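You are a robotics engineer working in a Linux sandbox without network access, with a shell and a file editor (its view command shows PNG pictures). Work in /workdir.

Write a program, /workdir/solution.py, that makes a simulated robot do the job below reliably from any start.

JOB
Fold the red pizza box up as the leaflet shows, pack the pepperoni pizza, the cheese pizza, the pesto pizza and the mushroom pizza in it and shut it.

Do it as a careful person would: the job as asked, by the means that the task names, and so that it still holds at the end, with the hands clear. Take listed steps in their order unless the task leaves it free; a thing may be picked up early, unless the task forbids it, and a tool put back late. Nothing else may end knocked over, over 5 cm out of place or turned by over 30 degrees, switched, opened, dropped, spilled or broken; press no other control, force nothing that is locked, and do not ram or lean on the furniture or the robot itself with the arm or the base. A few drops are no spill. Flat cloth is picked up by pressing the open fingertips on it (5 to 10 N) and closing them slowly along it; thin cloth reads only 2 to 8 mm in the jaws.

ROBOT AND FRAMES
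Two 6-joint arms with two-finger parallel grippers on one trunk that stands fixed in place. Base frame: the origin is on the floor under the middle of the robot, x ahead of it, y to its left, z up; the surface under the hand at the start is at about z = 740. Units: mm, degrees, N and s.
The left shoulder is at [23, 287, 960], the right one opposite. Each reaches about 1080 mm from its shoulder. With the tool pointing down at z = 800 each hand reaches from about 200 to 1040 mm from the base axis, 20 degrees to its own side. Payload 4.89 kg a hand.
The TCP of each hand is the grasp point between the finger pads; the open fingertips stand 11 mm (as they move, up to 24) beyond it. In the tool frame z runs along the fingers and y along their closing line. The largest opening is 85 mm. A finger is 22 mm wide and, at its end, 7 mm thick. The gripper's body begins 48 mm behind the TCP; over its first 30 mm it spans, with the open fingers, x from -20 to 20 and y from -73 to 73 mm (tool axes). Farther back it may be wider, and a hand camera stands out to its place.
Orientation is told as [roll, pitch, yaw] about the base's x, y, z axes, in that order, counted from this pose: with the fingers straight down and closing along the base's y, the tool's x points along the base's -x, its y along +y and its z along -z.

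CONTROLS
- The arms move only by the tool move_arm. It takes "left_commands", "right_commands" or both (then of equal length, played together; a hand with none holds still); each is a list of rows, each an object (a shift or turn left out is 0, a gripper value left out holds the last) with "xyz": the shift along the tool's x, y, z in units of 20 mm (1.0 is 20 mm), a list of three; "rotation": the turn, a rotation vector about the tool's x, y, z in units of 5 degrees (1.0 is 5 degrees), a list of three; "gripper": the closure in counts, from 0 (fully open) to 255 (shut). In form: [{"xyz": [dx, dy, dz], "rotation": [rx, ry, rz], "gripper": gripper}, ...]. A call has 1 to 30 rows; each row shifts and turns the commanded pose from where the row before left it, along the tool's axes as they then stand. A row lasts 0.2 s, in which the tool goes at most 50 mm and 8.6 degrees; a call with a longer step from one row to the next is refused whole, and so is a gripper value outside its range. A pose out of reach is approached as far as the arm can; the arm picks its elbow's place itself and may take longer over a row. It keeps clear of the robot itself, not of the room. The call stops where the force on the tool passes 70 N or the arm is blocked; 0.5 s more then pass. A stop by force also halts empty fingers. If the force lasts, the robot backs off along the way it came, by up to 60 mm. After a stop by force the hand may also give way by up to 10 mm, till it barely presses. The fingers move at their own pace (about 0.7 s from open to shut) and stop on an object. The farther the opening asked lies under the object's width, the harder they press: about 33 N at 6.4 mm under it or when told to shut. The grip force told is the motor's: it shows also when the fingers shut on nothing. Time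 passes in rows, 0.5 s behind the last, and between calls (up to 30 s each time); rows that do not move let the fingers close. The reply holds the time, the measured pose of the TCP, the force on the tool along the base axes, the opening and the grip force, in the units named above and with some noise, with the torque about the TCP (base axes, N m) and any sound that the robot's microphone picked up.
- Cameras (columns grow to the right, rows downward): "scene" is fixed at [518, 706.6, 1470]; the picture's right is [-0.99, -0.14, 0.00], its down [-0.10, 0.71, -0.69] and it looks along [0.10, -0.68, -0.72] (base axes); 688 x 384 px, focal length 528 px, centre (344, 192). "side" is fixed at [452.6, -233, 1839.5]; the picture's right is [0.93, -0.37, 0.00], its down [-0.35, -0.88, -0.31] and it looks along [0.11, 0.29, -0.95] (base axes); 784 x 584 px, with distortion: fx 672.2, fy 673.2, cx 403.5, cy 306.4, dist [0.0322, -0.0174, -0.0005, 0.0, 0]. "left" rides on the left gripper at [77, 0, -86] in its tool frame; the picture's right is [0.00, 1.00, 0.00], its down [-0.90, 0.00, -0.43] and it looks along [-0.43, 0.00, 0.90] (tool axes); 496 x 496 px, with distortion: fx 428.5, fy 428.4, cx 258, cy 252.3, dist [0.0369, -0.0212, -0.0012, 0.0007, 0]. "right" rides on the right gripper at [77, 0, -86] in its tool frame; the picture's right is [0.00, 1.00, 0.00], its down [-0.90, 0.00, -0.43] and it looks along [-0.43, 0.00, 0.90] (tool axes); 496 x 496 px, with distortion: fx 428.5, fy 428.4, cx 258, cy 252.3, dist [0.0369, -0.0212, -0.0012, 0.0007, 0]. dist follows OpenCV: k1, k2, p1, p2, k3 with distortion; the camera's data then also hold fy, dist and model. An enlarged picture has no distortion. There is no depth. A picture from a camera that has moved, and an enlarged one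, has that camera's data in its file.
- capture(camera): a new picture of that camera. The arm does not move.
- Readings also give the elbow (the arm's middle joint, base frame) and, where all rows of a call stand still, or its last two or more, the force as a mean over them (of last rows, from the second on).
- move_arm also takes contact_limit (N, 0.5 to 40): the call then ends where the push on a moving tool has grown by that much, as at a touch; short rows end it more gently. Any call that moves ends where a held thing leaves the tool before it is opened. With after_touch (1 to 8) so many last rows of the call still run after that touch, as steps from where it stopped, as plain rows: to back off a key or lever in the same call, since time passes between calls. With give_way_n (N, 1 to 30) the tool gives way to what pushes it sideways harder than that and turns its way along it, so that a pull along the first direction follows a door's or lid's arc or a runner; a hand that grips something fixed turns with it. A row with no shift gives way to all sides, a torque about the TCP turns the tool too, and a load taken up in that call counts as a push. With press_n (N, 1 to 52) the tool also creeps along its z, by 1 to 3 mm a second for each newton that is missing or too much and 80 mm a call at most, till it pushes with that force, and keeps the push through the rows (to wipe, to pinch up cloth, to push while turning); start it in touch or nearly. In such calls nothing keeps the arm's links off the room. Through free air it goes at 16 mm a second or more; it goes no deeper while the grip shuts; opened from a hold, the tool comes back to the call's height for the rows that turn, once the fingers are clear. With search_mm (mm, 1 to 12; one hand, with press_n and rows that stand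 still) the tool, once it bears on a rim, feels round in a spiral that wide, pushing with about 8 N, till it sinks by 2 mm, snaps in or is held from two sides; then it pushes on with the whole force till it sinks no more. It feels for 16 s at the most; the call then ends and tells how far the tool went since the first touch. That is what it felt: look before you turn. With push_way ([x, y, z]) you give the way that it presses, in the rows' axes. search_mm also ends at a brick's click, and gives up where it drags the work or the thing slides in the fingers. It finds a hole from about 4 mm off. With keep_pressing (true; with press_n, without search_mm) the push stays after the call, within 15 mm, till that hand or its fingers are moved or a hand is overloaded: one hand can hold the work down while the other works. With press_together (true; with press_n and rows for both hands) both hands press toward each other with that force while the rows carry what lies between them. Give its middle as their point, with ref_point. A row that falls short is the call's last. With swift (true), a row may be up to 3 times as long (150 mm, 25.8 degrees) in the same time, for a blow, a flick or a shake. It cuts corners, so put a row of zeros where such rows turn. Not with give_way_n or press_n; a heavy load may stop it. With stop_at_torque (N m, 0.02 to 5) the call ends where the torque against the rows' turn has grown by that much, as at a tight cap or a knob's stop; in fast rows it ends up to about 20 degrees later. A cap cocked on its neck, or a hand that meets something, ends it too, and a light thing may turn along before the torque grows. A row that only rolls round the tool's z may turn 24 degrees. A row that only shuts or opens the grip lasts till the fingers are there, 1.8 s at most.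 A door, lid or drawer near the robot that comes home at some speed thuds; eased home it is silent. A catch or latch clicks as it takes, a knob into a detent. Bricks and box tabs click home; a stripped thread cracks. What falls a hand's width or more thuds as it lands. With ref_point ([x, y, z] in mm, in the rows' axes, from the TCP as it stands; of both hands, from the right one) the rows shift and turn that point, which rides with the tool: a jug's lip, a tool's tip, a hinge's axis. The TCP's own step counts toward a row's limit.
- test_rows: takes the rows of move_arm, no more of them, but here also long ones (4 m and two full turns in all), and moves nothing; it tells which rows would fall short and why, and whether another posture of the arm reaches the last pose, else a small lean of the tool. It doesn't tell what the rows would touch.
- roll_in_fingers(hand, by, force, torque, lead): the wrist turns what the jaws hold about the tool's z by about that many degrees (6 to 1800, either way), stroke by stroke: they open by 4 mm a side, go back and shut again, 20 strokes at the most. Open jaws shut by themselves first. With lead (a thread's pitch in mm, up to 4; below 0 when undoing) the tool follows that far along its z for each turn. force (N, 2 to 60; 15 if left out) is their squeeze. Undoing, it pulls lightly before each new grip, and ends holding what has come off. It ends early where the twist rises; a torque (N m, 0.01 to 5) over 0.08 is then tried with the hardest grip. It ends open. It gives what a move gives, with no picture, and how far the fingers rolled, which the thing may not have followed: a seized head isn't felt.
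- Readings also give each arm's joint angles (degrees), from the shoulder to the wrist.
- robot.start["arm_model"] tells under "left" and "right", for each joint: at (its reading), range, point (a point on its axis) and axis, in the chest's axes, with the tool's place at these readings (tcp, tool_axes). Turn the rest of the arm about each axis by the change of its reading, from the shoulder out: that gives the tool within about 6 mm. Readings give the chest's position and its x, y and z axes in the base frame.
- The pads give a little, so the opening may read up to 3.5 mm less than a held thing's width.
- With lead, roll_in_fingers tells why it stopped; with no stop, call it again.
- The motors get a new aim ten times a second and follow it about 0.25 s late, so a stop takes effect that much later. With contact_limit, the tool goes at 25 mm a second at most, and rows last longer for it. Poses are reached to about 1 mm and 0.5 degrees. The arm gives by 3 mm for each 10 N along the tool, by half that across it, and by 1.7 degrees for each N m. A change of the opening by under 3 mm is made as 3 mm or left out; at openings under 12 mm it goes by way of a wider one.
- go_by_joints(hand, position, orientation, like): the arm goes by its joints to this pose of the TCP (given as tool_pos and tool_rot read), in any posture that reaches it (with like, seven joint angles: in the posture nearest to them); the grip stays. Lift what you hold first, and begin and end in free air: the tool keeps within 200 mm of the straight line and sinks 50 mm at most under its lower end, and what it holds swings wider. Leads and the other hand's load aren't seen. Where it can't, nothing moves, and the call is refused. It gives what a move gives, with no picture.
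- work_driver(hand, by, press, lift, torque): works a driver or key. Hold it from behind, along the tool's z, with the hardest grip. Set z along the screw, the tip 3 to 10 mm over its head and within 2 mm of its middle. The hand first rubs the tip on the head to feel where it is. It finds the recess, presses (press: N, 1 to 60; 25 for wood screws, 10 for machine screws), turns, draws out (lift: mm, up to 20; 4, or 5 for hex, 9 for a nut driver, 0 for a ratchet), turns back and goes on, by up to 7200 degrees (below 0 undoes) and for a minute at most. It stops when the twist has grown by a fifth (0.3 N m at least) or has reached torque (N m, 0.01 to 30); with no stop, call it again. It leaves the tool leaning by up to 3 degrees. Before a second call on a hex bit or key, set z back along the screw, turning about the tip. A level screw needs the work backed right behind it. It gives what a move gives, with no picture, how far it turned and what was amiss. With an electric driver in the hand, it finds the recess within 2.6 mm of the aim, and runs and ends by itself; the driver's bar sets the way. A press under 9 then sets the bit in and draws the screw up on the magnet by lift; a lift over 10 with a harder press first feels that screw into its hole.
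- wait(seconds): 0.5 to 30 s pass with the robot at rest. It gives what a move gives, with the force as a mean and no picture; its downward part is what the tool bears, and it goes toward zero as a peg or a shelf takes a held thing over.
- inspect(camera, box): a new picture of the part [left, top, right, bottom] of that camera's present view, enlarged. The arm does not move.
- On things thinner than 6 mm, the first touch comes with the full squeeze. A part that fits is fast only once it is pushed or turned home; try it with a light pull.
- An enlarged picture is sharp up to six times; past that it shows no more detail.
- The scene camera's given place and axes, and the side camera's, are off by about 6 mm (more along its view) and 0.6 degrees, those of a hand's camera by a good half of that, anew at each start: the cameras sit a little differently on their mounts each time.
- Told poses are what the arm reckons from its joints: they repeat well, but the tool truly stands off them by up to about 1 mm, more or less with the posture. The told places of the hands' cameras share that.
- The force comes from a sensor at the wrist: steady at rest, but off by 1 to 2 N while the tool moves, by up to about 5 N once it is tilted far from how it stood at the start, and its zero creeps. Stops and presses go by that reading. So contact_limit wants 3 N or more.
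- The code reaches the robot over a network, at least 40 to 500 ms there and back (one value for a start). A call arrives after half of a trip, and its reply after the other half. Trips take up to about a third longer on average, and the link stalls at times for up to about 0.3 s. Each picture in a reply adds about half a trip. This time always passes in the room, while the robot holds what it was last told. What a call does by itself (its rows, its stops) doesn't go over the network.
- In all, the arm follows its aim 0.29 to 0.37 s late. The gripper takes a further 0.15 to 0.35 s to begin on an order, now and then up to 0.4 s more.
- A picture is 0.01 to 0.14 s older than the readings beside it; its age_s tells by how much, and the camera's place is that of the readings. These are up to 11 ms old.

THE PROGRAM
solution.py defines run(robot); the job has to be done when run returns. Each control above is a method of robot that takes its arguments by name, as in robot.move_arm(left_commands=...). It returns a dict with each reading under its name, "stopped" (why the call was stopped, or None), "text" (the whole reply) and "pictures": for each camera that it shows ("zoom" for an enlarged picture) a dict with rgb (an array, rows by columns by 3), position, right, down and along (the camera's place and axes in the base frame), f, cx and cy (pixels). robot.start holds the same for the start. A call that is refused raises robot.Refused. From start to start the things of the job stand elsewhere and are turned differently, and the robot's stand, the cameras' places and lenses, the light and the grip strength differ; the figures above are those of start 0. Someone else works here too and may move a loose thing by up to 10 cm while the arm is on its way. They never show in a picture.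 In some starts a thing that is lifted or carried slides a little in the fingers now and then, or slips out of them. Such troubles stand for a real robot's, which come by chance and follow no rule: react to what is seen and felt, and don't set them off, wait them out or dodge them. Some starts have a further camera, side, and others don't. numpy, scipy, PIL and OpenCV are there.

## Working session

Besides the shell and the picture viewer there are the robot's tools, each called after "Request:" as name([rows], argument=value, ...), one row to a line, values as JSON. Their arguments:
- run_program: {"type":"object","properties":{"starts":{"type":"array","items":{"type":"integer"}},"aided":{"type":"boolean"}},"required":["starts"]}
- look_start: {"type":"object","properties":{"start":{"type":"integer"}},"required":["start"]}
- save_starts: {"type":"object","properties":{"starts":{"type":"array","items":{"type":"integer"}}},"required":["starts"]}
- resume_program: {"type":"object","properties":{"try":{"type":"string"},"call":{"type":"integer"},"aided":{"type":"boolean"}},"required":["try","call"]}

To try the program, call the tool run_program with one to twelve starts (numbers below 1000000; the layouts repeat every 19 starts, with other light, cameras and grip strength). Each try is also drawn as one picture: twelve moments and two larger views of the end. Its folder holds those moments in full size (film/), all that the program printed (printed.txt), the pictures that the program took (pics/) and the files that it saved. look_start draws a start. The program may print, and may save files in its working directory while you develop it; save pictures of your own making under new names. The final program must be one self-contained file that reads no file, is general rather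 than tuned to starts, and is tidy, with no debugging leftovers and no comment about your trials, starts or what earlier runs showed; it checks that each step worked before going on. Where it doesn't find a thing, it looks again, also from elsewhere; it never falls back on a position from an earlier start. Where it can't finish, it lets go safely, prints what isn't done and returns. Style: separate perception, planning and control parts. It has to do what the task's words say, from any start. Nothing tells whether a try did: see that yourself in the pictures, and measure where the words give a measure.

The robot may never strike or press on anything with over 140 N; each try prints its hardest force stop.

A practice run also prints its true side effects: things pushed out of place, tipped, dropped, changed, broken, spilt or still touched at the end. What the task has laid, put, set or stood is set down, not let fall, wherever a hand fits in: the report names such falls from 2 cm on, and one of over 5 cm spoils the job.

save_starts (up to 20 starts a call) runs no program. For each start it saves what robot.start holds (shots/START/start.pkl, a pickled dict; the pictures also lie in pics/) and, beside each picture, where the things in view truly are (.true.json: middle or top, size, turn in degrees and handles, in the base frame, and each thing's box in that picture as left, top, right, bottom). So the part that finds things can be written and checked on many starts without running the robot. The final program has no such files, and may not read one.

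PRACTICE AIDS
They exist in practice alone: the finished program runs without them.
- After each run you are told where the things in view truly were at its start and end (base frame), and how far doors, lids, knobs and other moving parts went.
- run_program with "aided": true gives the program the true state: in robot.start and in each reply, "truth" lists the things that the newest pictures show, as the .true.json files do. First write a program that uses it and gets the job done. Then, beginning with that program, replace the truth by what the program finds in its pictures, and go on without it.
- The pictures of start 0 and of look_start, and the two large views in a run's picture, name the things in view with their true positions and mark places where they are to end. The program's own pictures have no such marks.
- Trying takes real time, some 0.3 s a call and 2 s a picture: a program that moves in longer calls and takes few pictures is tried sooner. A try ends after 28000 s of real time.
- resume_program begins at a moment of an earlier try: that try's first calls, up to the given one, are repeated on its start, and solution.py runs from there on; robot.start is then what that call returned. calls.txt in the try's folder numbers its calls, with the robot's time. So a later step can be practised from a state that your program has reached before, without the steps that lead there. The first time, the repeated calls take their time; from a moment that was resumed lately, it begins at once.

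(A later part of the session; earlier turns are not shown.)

```bash
cd /workdir; cat src/60_job.py
```

```text
# ======================================================================================
# The job
# ======================================================================================

TRIES = 3
TABLE_HEIGHT = 740.0
SIDES = {"right side": 1, "left side": -1}
WINGS = {"left wing": -1, "right wing": 1}
EAR_FLARE = -10.0       # how the ears stand once their side has been bent over
SHUT_LID = {"back wall": 87.0, "lid": 93.0, **dict.fromkeys(["flap", *WINGS], 90.0)}
OPEN_LIDS = [{"back wall": wall, "lid": lid} for wall, lid in
             ((87, 88), (87, 80), (87, 70), (87, 55), (87, 30), (70, 55), (50, 55), (50, 30), (45, 0))]
PIN_FORCE, LIGHT_PIN_FORCE = 48.0, 30.0


class Job:
    """The steps of the leaflet, each followed by a look or a feel whether it worked."""

    def __init__(self, robot):
        self.arms = Arms(robot)
        self.seats = {hand: np.zeros(6) for hand in HANDS}
        self.table = TABLE_HEIGHT
        self.box = None
        self.views = []         # the views of the last look at the box
        self.pizzas = {}        # where each pizza was last seen or held
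        self.astray = None      # the pizza that was reached for and is not yet set in its place
        self.carrying = False
        self.pins = {}          # the hands that press on the box, and the y at which they do

    @property
    def frame(self):
        return self.box.frame

    # ---- looking ----------------------------------------------------------------------

    def view(self, hand, pose=None):
        if pose is not None:
            self.arms.move(hand, [pose])
        return View(self.arms.picture(hand), self.seats[hand])

    def park(self, hand):
        self.arms.move(hand, [PARKED[hand]])

    def survey(self):
        """Finds the flat blank and charts the table around it."""
        views = []
        for spots in SURVEYS:
            self.arms.move_together({hand: [view_from(hand, vec(*spot, self.table), 600.0, tilt=10.0)]
                                     for hand, spot in zip(HANDS, spots)})
            views += [self.view(hand) for hand in HANDS]
            chart = TableMap(views, self.table)
            self.box, seen = chart.find_blank()
            if seen > 0.75 and len(views) > len(HANDS):
                return chart
        raise Trouble("the flat box is not to be seen")

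    def learn_seat(self, hand):
        """Fits the flat blank and the seat of the hand's camera to views from all round."""
        views = [self.view(hand, view_from(hand, self.frame.to_base((0, y, 0)), distance, yaw, tilt))
                 for y, distance, yaw, tilt in SEAT_VIEWS]
        fit = fit_box(views, rough_fit(views[2:3], self.box), learn_seat=True)
        if min(fit.support) < 25 or sum(fit.support) < 400:
            return False
        self.box, self.seats[hand] = fit.box, fit.seat
        return True

    def look(self, hand, y, creases=(), distance=380.0, tilt=15.0, loose=True, guesses=()):
        """Brings the bends of these creases, and the place of a loose box, up to date.

        guesses are sets of bends to try besides the noted ones.
        """
        views = []
        for shift, yaw, more in ((0, 0, 0), (30, -25, -15), (-20, 25, 10)):
            target = self.frame.to_base((0, y + OWN_SIDE[hand] * shift, 0))
            views.append(self.view(hand, view_from(hand, target, distance, self.frame.yaw + yaw, tilt + more)))
            rough = max((rough_fit(views, self.box.bent(guess), creases, loose) for guess in ({}, *guesses)),
                        key=partial(agreement, views))
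            fit = fit_box(views, rough, creases, loose)
            if (max(fit.support) > 40 or sum(fit.support) > 55) and fit.spread[:3].max() < 0.6:
                seen = {name: fit.box.bends[name] for name, spread in zip(creases, fit.spread[3:]) if spread < 10.0}
                self.box, self.views = Box(fit.box.frame, {**self.box.bends, **seen}), views
                return
        raise Trouble("the box is not to be made out")

    def looks_otherwise(self, guesses):
        """Whether one of these sets of bends suits the last look better than the noted ones; if so, notes it."""
        noted = self.box
        self.box = max([noted, *map(noted.bent, guesses)], key=partial(agreement, self.views))
        return self.box is not noted

    # ---- pinning ----------------------------------------------------------------------

    def pin(self, hand, y, force):
        """Presses the box's floor onto the table with the hand's shut fingers."""
        arms = self.arms
        arms.move(hand, [pin_pose(self.frame, hand, y, height) for height in (200, 50, 9)])
        arms.zero_force(hand)
        self.pins[hand] = y
        if not arms.touch(hand, pin_pose(self.frame, hand, y, -5), 4.0):
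            raise Trouble("the box's floor was not felt")
        arms.bear(hand, force * Z)

    def unpin(self, hand):
        self.arms.unload(hand)
        y = self.pins.pop(hand)
        self.arms.move(hand, [pin_pose(self.frame, hand, y, height) for height in (25, 70, 200)])
        self.park(hand)

    # ---- laying the blank ready -------------------------------------------------------

    def lay_ready(self):
        """Slides the blank to lie across the table with its lid to the left."""
        failed = []
        for _ in range(3 * TRIES):
            chart = self.survey()
            self.park("right")
            if not self.learn_seat("left"):
                continue
            plan = plan_slide(chart.room(self.box), self.frame, [cage for cage in CAGES if cage not in failed])
            if plan is None:
                failed = []
            elif not self.reach_over(plan.cage):
                continue
            elif not self.slide(plan.cage, plan.route):
                failed.append(plan.cage)
            elif not plan.whole:
                failed = []
            elif self.lies_ready():
                return
        raise Trouble("the flat box could not be laid ready")

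    def lead(self, cage, frames, out, up, **options):
        self.arms.move_together({hand: [cage_pose(frame, hand, cage, out, up) for frame in frames]
                                 for hand in HANDS}, **options)

    def reach_over(self, cage):
        """Brings the hands over the cage's corners, if the blank still lies where it was seen."""
        for hand in HANDS:
            self.arms.move(hand, [within_reach(hand, cage_pose(self.frame, hand, cage, 1, 200)),
                                  cage_pose(self.frame, hand, cage, 1, 60)])
        fit = fit_box([self.view("left")], self.box)
        if fit.support[0] > 15 and np.linalg.norm(fit.box.frame.origin - self.frame.origin) < 6.0:
            return True
        self.lead(cage, [self.frame], 1, 150)
        return False

    def slide(self, cage, route):
        """Leads the caged blank along route; tells whether the fingers found the table and got there."""
        arms, start = self.arms, self.frame
        self.lead(cage, [start], 1, 12)
        for hand in HANDS:
            arms.touch(hand, cage_pose(start, hand, cage, 1, -8))
        arrived = all(arms.point(hand, fingertip())[2] > self.table - 3.0 for hand in HANDS)
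        if arrived:
            try:
                self.lead(cage, [start] + route, 0, 0, step=CREEP)
                self.box = Box(route[-1])
                self.lead(cage, [self.frame], 0.5, 4, step=CREEP, settle=0)
            except Trouble:
                arrived = False
        arms.move_together({hand: [lifted(hand, arms.aim[hand], self.table + 170.0)] for hand in HANDS})
        return arrived

    def lies_ready(self):
        """Looks the blank over with each hand in turn; tells whether it lies straight."""
        for hand, other in (("right", "left"), ("left", "right")):
            self.park(other)
            if not self.learn_seat(hand):
                return False
        return abs(wrap(self.frame.yaw)) < 6.0

    # ---- folding ----------------------------------------------------------------------

    def lift(self, hand, lift, thrust, angle):
        """Raises a flat panel by its edge; returns the load that the finger bore at the end."""
        arms = self.arms
        arms.move(hand, [lift.beside(6, 90), lift.beside(6, 6)])
        arms.zero_force(hand)
        arms.touch(hand, lift.beside(6, -4))
        arms.move(hand, [arms.against(hand, lift.raised(0), 6.0 * lift.push_back(0) + Z)._replace(step=CREEP)])
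        felt = arms.force(hand) @ lift.push_back(0) > 2.0
        lift.edge = lift.edge + (lift.gap(arms.point(hand, lift.corner)) if felt else -3.0) * lift.outward
        arms.move(hand, [arms.against(hand, lift.raised(a), thrust * lift.push_back(a) + (a == 0) * Z)
                         for a in (0, 0, 0, *sweep(0, angle, 4.0))])
        loaded = arms.force(hand)
        arms.move(hand, [lift.left_off(angle)])
        return np.linalg.norm(loaded - arms.force(hand))

    def fold_sides(self):
        arms = self.arms
        self.pin("right", -28, PIN_FORCE)
        self.look("left", 90)
        for name, s in SIDES.items():
            for attempt in range(TRIES + 1):
                flat = self.box.bends.get(name, 0.0) < 14.0
                if flat and self.lift("left", side_lift(self.frame, s), 16.0 + 3.0 * attempt, 55) < 3.5:
                    self.look("left", 90, [side for side in SIDES if side in self.box.bends or side == name])
                    continue
                beside = [self.frame.place((s * 128, 45, z), DOWN, fingertip(s * FINGER_HALF)) for z in (55, 2)]
                arms.move("left", beside + [side_pose(self.frame, s, a) for a in sweep(16, 156, 6)])
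                arms.wait(8.0)
                arms.move("left", [side_pose(self.frame, s, a) for a in sweep(156, 70, 8)]
                          + [self.frame.place((s * 120, 45, 100), DOWN)])
                ears = [name.replace("side", ear) for ear in ("back ear", "front ear")]
                self.box.bends.update({name: 87.0, **dict.fromkeys(ears, EAR_FLARE)})
                self.look("left", 90, [side for side in SIDES if side in self.box.bends])
                if self.box.bends[name] > 75.0:
                    break
            else:
                raise Trouble("the %s does not stay up" % name)

    def fold_ears(self, hand, end):
        """Bends both ears at one end in so far that they spring back to square."""
        todo = {side.replace("side", "back ear" if end > 0 else "front ear"): s for side, s in SIDES.items()}
        for _ in range(TRIES):
            for name, s in todo.items():
                self.arms.move(hand, [ear_pose(self.frame, s, end, -40, height) for height in (100, 14)]
                               + [ear_pose(self.frame, s, end, a) for a in sweep(-40, 153, 8)])
                self.arms.wait(8.0)
                self.arms.move(hand, [ear_pose(self.frame, s, end, a) for a in sweep(153, 75, 10)]
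                               + [ear_pose(self.frame, s, end, 75, 100)])
                self.box.bends[name] = 90.0
            self.look(hand, 85 * end, list(SIDES))
            todo = {name: s for name, s in todo.items() if self.looks_otherwise([{name: EAR_FLARE}])}
            if not todo:
                return
        raise Trouble("an ear does not stay in")

    def fold_back_ears(self):
        self.arms.bear("right", LIGHT_PIN_FORCE * Z)
        self.fold_ears("left", 1)

    def fold_front_ears(self):
        self.unpin("right")
        self.look("left", 60, list(SIDES))
        self.pin("left", 28, LIGHT_PIN_FORCE)
        self.look("right", -85, list(SIDES))
        self.fold_ears("right", -1)

    def roll_front_wall(self):
        arms = self.arms
        for s in SIDES.values():
            arms.move("right", [side_pose(self.frame, s, a, -45, up) for a, up in
                                ((60, 80), (60, 0), (80, 0), (93, 0), (93, 0), (93, 0), (60, 0), (60, 80))])
        arms.bear("left", PIN_FORCE * Z)
        for attempt in range(TRIES + 1):
            if self.box.bends.get("front wall", 0.0) < 13.0:
                self.lift("right", front_lift(self.frame), 12.0 + 2.0 * attempt, 55)
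                arms.move("right", [front_pose(self.frame, -180, 150, 30.0)], settle=0)
                self.box.bends["front wall"] = 20.0
                self.look("right", -110, ["front wall", *SIDES], tilt=0.0, loose=False)
                if self.box.bends["front wall"] < 13.0:
                    continue
            arms.move("right", [front_pose(self.frame, -180, z, 30.0) for z in (100, 10)]
                      + front_roll_path(self.frame))
            arms.wait(5.0)
            arms.move("right", [front_pose(self.frame, y, z, 10.0) for y, z in ((-35, 40), (-45, 70), (-60, 110))])
            self.box.bends.update({"front wall": 52.0, "wall top": 56.0, "inner wall": 34.0})
            self.look("right", -85, ["front wall", *SIDES], loose=False)
            if self.box.bends["front wall"] > 40.0:
                return
        raise Trouble("the front wall does not stay up")

    def lock_front_wall(self):
        """Pinches the wall's halves together over the ears and presses its tabs home."""
        arms, frame = self.arms, self.frame
        arms.bear("left", LIGHT_PIN_FORCE * Z)
        arms.clicks = 0
        for _ in range(TRIES):
            arms.move("right", [wall_pinch_pose(frame, -125, z, 70, 25) for z in (100, 28)])
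            arms.move("right", [wall_pinch_pose(frame, y, z, 70, 25, step=6.0) for y, z in ((-105, 30), (-88, 33))])
            arms.move("right", [wall_pinch_pose(frame, -88, 34, w, 25) for w in (62, 54, 46, 40, 37)])
            arms.move("right", wall_gather_path(frame))
            for z, opening, asked in ((7, 25, 25), (8, 19, 17), (9.5, 15, 11), (11, 11, SHUT), (12, 9.7, SHUT),
                                      (9, 9.7, SHUT)):
                arms.move("right", [wall_pinch_pose(frame, -87.5, z, opening, asked=asked)], settle=4)
            arms.grip("right", 30.0)
            arms.nudge("right", 90.0 * Z, 40.0)
            for x in (0, -45, 45):
                self.press_wall_top(x)
                if arms.clicks >= 2:
                    self.box.bends.update(dict.fromkeys(["front wall", "wall top", "inner wall", *SIDES], 90.0))
                    return
        raise Trouble("the front wall's tabs did not click home")

    def press_wall_top(self, x):
        above, top = (self.frame.place((x, -81.5, z), DOWN, opening=SHUT) for z in (70, WALL_TOP))
        self.arms.move("right", [above, top._replace(pos=top.pos + 7 * Z)])
        self.arms.move("right", [self.arms.against("right", top, force * Z) for force in range(4, 29, 4)])
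        self.arms.move("right", [top._replace(step=6.0), above])

    def look_at_lid(self, creases=()):
        self.look("left", 140, ["back wall", "lid", *SIDES, *creases], 450.0)
        return self.box.bends["back wall"] + self.box.bends["lid"]

    def raise_back_wall(self):
        """Creases the back wall by the lid, which is left standing out at a slope."""
< truncated lines 298-357 >
...pening=asked)], settle=5)
                arms.wait(8.0)
                bend = 96.0 if arms.opening("left") < 15.0 else 75.0
                arms.move("left", [backing(90, opening) for opening in (20, 30, 40, 50, 50, 50)]
                          + [astride(-WING_STRADDLE, -10, 90, 66), astride(40, -10, 90, 66),
                             astride(40, -10, 90, 66, 200)])
            arms.move("left", [self.behind_lid(100 * s)], settle=0)
            self.box.bends[name] = bend
            slope = self.look_at_lid([wing for wing in WINGS if wing in self.box.bends])
            if self.box.bends[name] > 90.0:
                return
        raise Trouble("the %s does not stay in" % name)

    def fold_wings(self):
        for name, s in WINGS.items():
            self.fold_wing(name, s)

    def fold_flap(self):
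        """Creases the flap just enough to go in, so that it stays springy."""
        arms = self.arms
        for _ in range(TRIES):
            frame, slope = self.frame, self.box.bends["back wall"] + self.box.bends["lid"]
            arms.move("left", [self.behind_lid(0)] + [flap_pinch_pose(frame, slope, 0, 70, r) for r in (50, 9)])
            arms.move("left", [flap_pinch_pose(frame, slope, 0)], settle=6)
            if arms.opening("left") > 1.0:
                arms.move("left", [flap_pinch_pose(frame, slope, a) for a in sweep(0, 100, 7)])
                arms.wait(3.0)
                arms.move("left", [flap_pinch_pose(frame, slope, a, raised=0.3 * (100 - a)) for a in sweep(100, 56, 7)]
                          + [flap_pinch_pose(frame, slope, 56, raised=5)])
                self.box.bends["flap"] = 56.0
            bend = self.box.bends.get("flap", 0.0)
            arms.move("left", [flap_pinch_pose(frame, slope, bend, 30, raised=bend / 11)], settle=4)
            arms.move("left", [flap_pinch_pose(frame, slope, bend, 30, 80, raised=bend / 11)])
            self.look_at_lid(["flap", *WINGS])
            if self.box.bends["flap"] > 35.0:
                return
        raise Trouble("the lid's flap does not stay bent")

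    # ---- packing ----------------------------------------------------------------------

    def sight_pizzas(self, spot, distance, span):
        """Looks straight down on a spot and notes the pizzas that lie round it."""
        level = vec(*spot[:2], self.table + TRAY_FLOOR + PIZZA_HEIGHT)
        view = self.view("right", view_from("right", level, distance, tilt=25.0))
        found = {name: lie for name, lie in find_pizzas(view, level, span).items()
                 if not over_wall(self.frame, lie.top)}
        self.pizzas.update({name: lie.top for name, lie in found.items()})
        if self.astray and self.astray not in found:
            others = [top for name, top in self.pizzas.items() if name != self.astray]
            perch = vec(*spot[:2], self.table + WALL_TOP + PIZZA_HEIGHT)
            if lie := find_stray(view, level, span, others) or find_pizzas(view, perch, span).get(self.astray):
                found[self.astray], self.pizzas[self.astray] = lie, lie.top
        return view, found

    def find_pizza(self, name):
        """A close view from straight above the named pizza, and how it lies."""
        spots = [self.frame.to_base((x, y, 0)) for x, y in PIZZA_SEARCH]
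        for spot in spots + [None]:
            for _ in range(TRIES):
                if name not in self.pizzas:
                    break
                guess = self.pizzas.pop(name)
                view, found = self.sight_pizzas(guess, 260.0, 130.0)
                if name in found and apart(found[name].top, guess) < (30.0 if found[name].upright else 15.0):
                    return view, found[name]
            if spot is not None:
                self.sight_pizzas(spot, 520.0, 280.0)
        raise Trouble("the %s pizza is not to be seen" % name)

    def in_box(self, points, margin=0.0):
        return np.abs(self.frame.to_local(points)[..., :2]).max(axis=-1) < -INNER_WALL_Y - margin

    def plan_pick(self, name, view, lie, liked, failed):
        """The pizza's top at its true height, and the yaw at which to take it: along its axis if it leans."""
        ground, floor = (("card", CARD) if self.in_box(lie.top) else
                         ("tray", TRAY_FLOOR) if on_tray(view, lie.top) else ("table", 0.0))

        def is_free(points):
            free = self.in_box(points, 3.0) if ground == "card" else view.shows(ground, points)
            for other in set(self.pizzas) - {name}:
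                free &= apart(points, self.pizzas[other]) > PIZZA_WIDTH / 2.0
            return free

        perched = lie.top[2] > self.table + WALL_TOP
        top = lie.top if perched else vec(*lie.top[:2], self.table + floor + PIZZA_HEIGHT)
        if lie.tilt:
            top = off_wall(self.frame, top)
            return top + 5.0 * Z, plan_grip(is_free, top, lie.axis - 90.0, (-15, 0, 15), failed)
        return top, plan_grip(is_free, top, self.frame.yaw + liked, range(-90, 90, 10), failed)

    def pick(self, top, yaw):
        """Takes the pizza by its rim; tells whether it is in the fingers."""
        arms = self.arms
        arms.move("right", [pizza_pose(top, yaw, above, PICK_OPENING) for above in (80.0, 55.0)])
        if arms.touch("right", pizza_pose(top, yaw), 5.0, 2.5):
            arms.nudge("right", 0.5 * Z)
        if arms.pose("right").pos[2] < pizza_pose(top, yaw, GRIP_DEPTH - 2.5).pos[2]:
            arms.grip("right", 56.0)
            arms.grip("right", HOLD_OPENING)
            if self.holds_pizza():
                return True
        self.leave_pizza(PICK_OPENING)
        return False

    def holds_pizza(self):
        self.carrying = -2.0 < self.arms.opening("right") - PIZZA_WIDTH < 3.5
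        return self.carrying

    def leave_pizza(self, opening=FREE_OPENING):
        self.arms.grip("right", opening)
        self.carrying = False
        self.arms.nudge("right", 70.0 * Z, 15.0)

    def carry(self, name, path):
        """Follows path for as long as the pizza stays in the fingers; tells whether it did."""
        for pose in path:
            self.arms.move("right", [pose], step=25.0, settle=0)
            self.pizzas[name] = pose.pos
            if not self.holds_pizza():
                self.arms.nudge("right", 70.0 * Z, 20.0)
                return False
        return True

    def lower(self, top, yaw):
        """Lowers the held pizza until it rests; tells whether that is with its top near top."""
        arms = self.arms
        if arms.touch("right", pizza_pose(top, yaw, GRIP_DEPTH), step=3.0):
            return False
        for _ in range(TRIES):
            arms.touch("right", pizza_pose(top, yaw, -2.5))
            if arms.pose("right").pos[2] < pizza_pose(top, yaw, 2.0).pos[2]:
                break
        return True

    def transfer(self, name, top, yaw):
        """Sets the held pizza down in its place or, if that is blocked, where it was."""
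        place = place_of(self.frame, name)
        path = carry_path(self.frame, top, yaw, place, self.in_box(top, 20.0))
        if not self.carry(name, path):
            return
        if self.lower(place, self.frame.yaw + 45.0):
            self.astray = None
            del self.pizzas[name]
        elif self.carry(name, path[::-1]):
            self.lower(top, yaw)
        self.leave_pizza()

    def set_aside(self, name, top, yaw, tilt):
        """Sets the held pizza down before the box, leaning it if it would stay on its rim."""
        at = partial(turning_pose, self.frame, ASIDE)
        lean = -50.0 if tilt > 65 else 0.0
        if self.carry(name, [pizza_pose(vec(*top[:2], self.table + PIZZA_HEIGHT), yaw, HIGH + 5.0),
                             at(HIGH + 13.0, 0), at(35.0, lean)]):
            self.arms.touch("right", at(5.0, lean))
            self.leave_pizza()

    def turn_over(self, name, top):
        """Stands a face-down pizza on its rim, takes a new hold and lays it on its back."""
        arms, at = self.arms, partial(turning_pose, self.frame, self.frame.to_local(top))
        flat, standing = PIZZA_HEIGHT / 2.0, PIZZA_WIDTH / 2.0
        arms.move("right", [at(height, 35, 1, FREE_OPENING) for height in (120.0, standing)])
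        for start, end, flank in ((flat, standing, 1), (standing, flat, -1)):
            arms.move("right", [at(standing, 35, flank)])
            arms.touch("right", at(start, 35, flank), 5.0)
            arms.grip("right", 56.0)
            arms.grip("right", HOLD_OPENING)
            if not self.carry(name, [at(standing + 7.0, lean, flank) for lean in (35, -10, -55)]):
                return
            arms.touch("right", at(end - 3.0, -55, flank))
            arms.grip("right", 58.0)
        self.leave_pizza()

    def move_pizza(self, name, free, failed):
        """Takes the pizza one step on: to its place, or aside if that is taken or its topping is not up."""
        view, lie = self.find_pizza(name)
        if name != self.astray and apart(lie.top, place_of(self.frame, name)) <= OFF_PLACE:
            return
        self.astray = name
        if not lie.upright and not lie.tilt and apart(lie.top, self.frame.to_base(ASIDE)) < 10.0:
            self.turn_over(name, lie.top)
            return
        ready = free and lie.upright
        top, yaw = self.plan_pick(name, view, lie, 45.0 if ready else -35.0, failed)
        if not self.pick(top, yaw):
            failed.append(yaw)
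            return
        failed.clear()
        if ready:
            self.transfer(name, top, yaw)
        else:
            self.set_aside(name, top, yaw, lie.tilt)

    def pack(self):
        """Moves pizzas until each was set down in its place and is seen to lie there."""
        self.park("left")
        self.unpin("right")
        failed = []
        for _ in range(8 * len(PLACES)):
            self.look("right", 20, [], 420.0)
            self.sight_pizzas(self.frame.origin, 260.0, 130.0)
            name, free = next_pizza(self.frame, self.pizzas, self.astray)
            if name is None:
                return
            self.move_pizza(name, free, failed)
        raise Trouble("the %s pizza could not be packed" % name)

    # ---- shutting ---------------------------------------------------------------------

    def swing_lid_over(self):
        """The right hand holds the front wall down while the left one pushes the lid over."""
        arms, frame = self.arms, self.frame
        arms.move("right", [front_hold_pose(frame, y, z) for y, z in ((-130, 160), (-110, 110), (-87.8, 52))])
        arms.zero_force("right")
        if not arms.touch("right", front_hold_pose(frame, -87.8, 35), 4.0):
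            raise Trouble("the front wall was not felt")
        arms.bear("right", 12.0 * Z)
        behind = lid_push_pose(frame, 30, 148)
        arms.move("left", [self.behind_lid(0), behind._replace(pos=behind.pos + frame.axes @ vec(0, 70, 40)), behind]
                  + [lid_push_pose(frame, a, np.interp(a, (95, 145), (148, 85))) for a in sweep(30, 150, 5)])
        arms.unload("right")

    def tuck_flap(self):
        """The right hand takes the lid over and tucks its flap in; the left one backs the box."""
        arms, frame = self.arms, self.frame
        arms.move("right", [front_hold_pose(frame, -135, 110), front_hold_pose(frame, -125, 170)]
                  + [lid_press_pose(frame, gap, 128, 85, off=off) for gap, off in ((30, 50), (30, 5), (24, 0))])
        arms.move("left", [lid_push_pose(frame, 150, 85, 30), back_stop_pose(frame, 110, 80),
                           back_stop_pose(frame, 100, 33)])
        arms.move("right", [lid_press_pose(frame, gap, 128, 85) for gap in (19, 14)])
        arms.move("left", [back_stop_pose(frame, 88.3, 33)], step=5.0)
        arms.move("right", [lid_press_pose(frame, 14, 128, opening, 5) for opening in (75, 66, 58, 58, 58)]
                  + [flap_tuck_pose(frame, 14, 56)])
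        arms.move("right", [flap_tuck_pose(frame, 14, a, 0.13 * (a - 56)) for a in sweep(56, 100, 5)])
        arms.move("right", [flap_tuck_pose(frame, gap, 100, 6.0) for gap in sweep(14, 8, 1)])
        arms.move("left", [back_stop_pose(frame, 92, 33)], step=2.0)
        arms.move("right", [flap_tuck_pose(frame, 8, 100), flap_tuck_pose(frame, 8, 85),
                            lid_press_pose(frame, 8, 135, 64, 0)])

    def press_lid_home(self):
        arms, frame = self.arms, self.frame
        for gap in (5, 2, 0, -1):
            arms.move("right", [lid_press_pose(frame, gap, 135, 64, -6)])
        arms.wait(3.0)
        arms.move("right", [lid_press_pose(frame, 0, 135, 64, -6, off) for off in (10, 120)])
        arms.move("left", [back_stop_pose(frame, 100, 33), back_stop_pose(frame, 150, 150)])
        self.park("left")

    def shut(self):
        for _ in range(TRIES):
            self.look("right", 20, [], 420.0)
            self.swing_lid_over()
            self.tuck_flap()
            self.press_lid_home()
            self.box.bends.update(SHUT_LID)
            self.arms.wait(5.0)
            self.look("right", 0, [], 380.0, -20.0, guesses=OPEN_LIDS)
            if not self.looks_otherwise(OPEN_LIDS):
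                return
        raise Trouble("the lid does not stay shut")

    def steps(self):
        return [("laying the box ready", self.lay_ready),
                ("folding the sides", self.fold_sides),
                ("folding the back ears", self.fold_back_ears),
                ("folding the front ears", self.fold_front_ears),
                ("rolling the front wall", self.roll_front_wall),
                ("locking the front wall", self.lock_front_wall),
                ("raising the back wall", self.raise_back_wall),
                ("folding the lid's wings", self.fold_wings),
                ("folding the lid's flap", self.fold_flap),
                ("packing the pizzas", self.pack),
                ("shutting the lid", self.shut)]

    def let_go(self):
        """Leaves the work as it stands and takes both hands clear."""
        for hand in HANDS:
            try:
                if hand in self.pins:
                    self.unpin(hand)
                if hand == "right" and self.carrying:
                    pose = self.arms.aim[hand]
                    self.arms.touch(hand, pose._replace(pos=vec(*pose.pos[:2], self.table + 22.0)))
                    self.leave_pizza()
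                self.arms.move(hand, [lifted(hand, self.arms.aim[hand], self.table + 300.0)], step=20.0)
            except (Trouble, self.arms.robot.Refused) as trouble:
                print("The %s hand could not be taken clear: %s." % (hand, trouble))


def run(robot):
    job = Job(robot)
    steps = job.steps()
    for index, (_, step) in enumerate(steps):
        try:
            step()
        except (Trouble, robot.Refused) as trouble:
            print("Not done: %s; %s." % (", ".join(name for name, _ in steps[index:]), trouble))
            break
    else:
        print("The box is folded, packed and shut.")
    job.let_go()
```

View /workdir/dev/m.png

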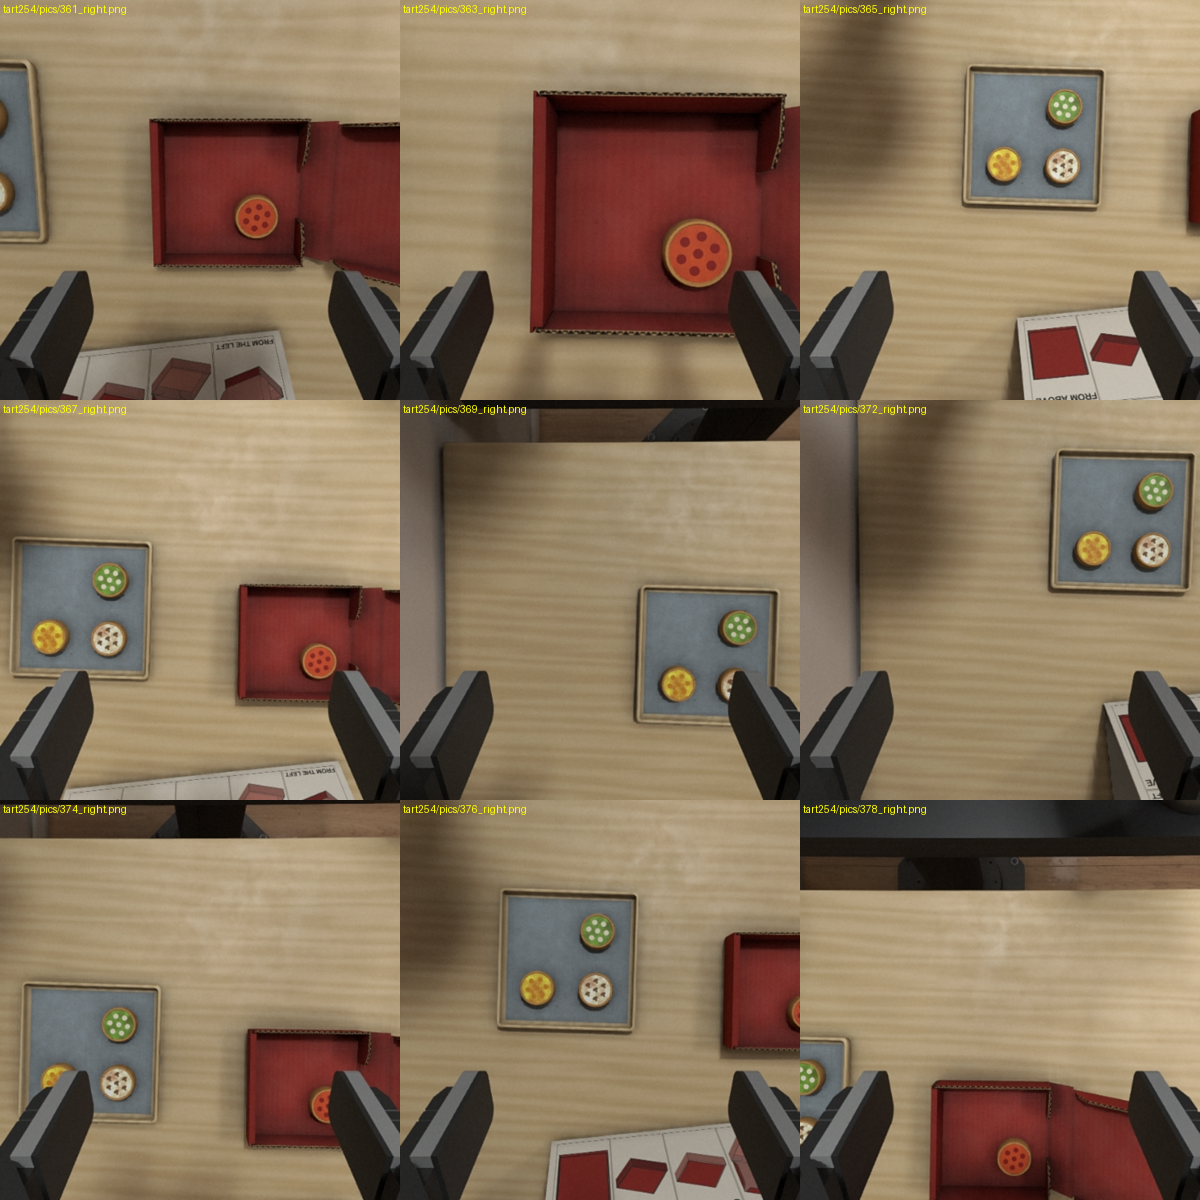

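```bash
cd /workdir; cat runs/080_start254/pics/363_right.json; echo; cat runs/080_start253/pics/$(ls runs/080_start253/pics | grep right.json | tail -4 | head -1); echo; sed -n 330,385p runs/080_start254/calls.txt | cut -c1-220; ls runs/080_start254
```

```text
{"position": [586.9, 108.8, 1018.5], "right": [0.0001, 1.0, -0.0039], "down": [1.0, -0.0001, 0.0024], "along": [0.0024, -0.0039, -1.0], "f": 428.5, "cx": 258.0, "cy": 252.3, "fy": 428.4, "dist": [0.0369, -0.0212, -0.0012, 0.0007, 0], "model": "radial", "age_s": 0.097}
{"position": [579.1, 59.3, 1159.8], "right": [-0.0015, 1.0, -0.0033], "down": [0.9826, 0.0021, 0.1853], "along": [0.1853, -0.0029, -0.9826], "f": 428.5, "cx": 258.0, "cy": 252.3, "fy": 428.4, "dist": [0.0369, -0.0212, -0.0012, 0.0007, 0], "model": "radial", "age_s": 0.101}
calls.txt
film
film.png
pics
printed.txt
solution.py
```

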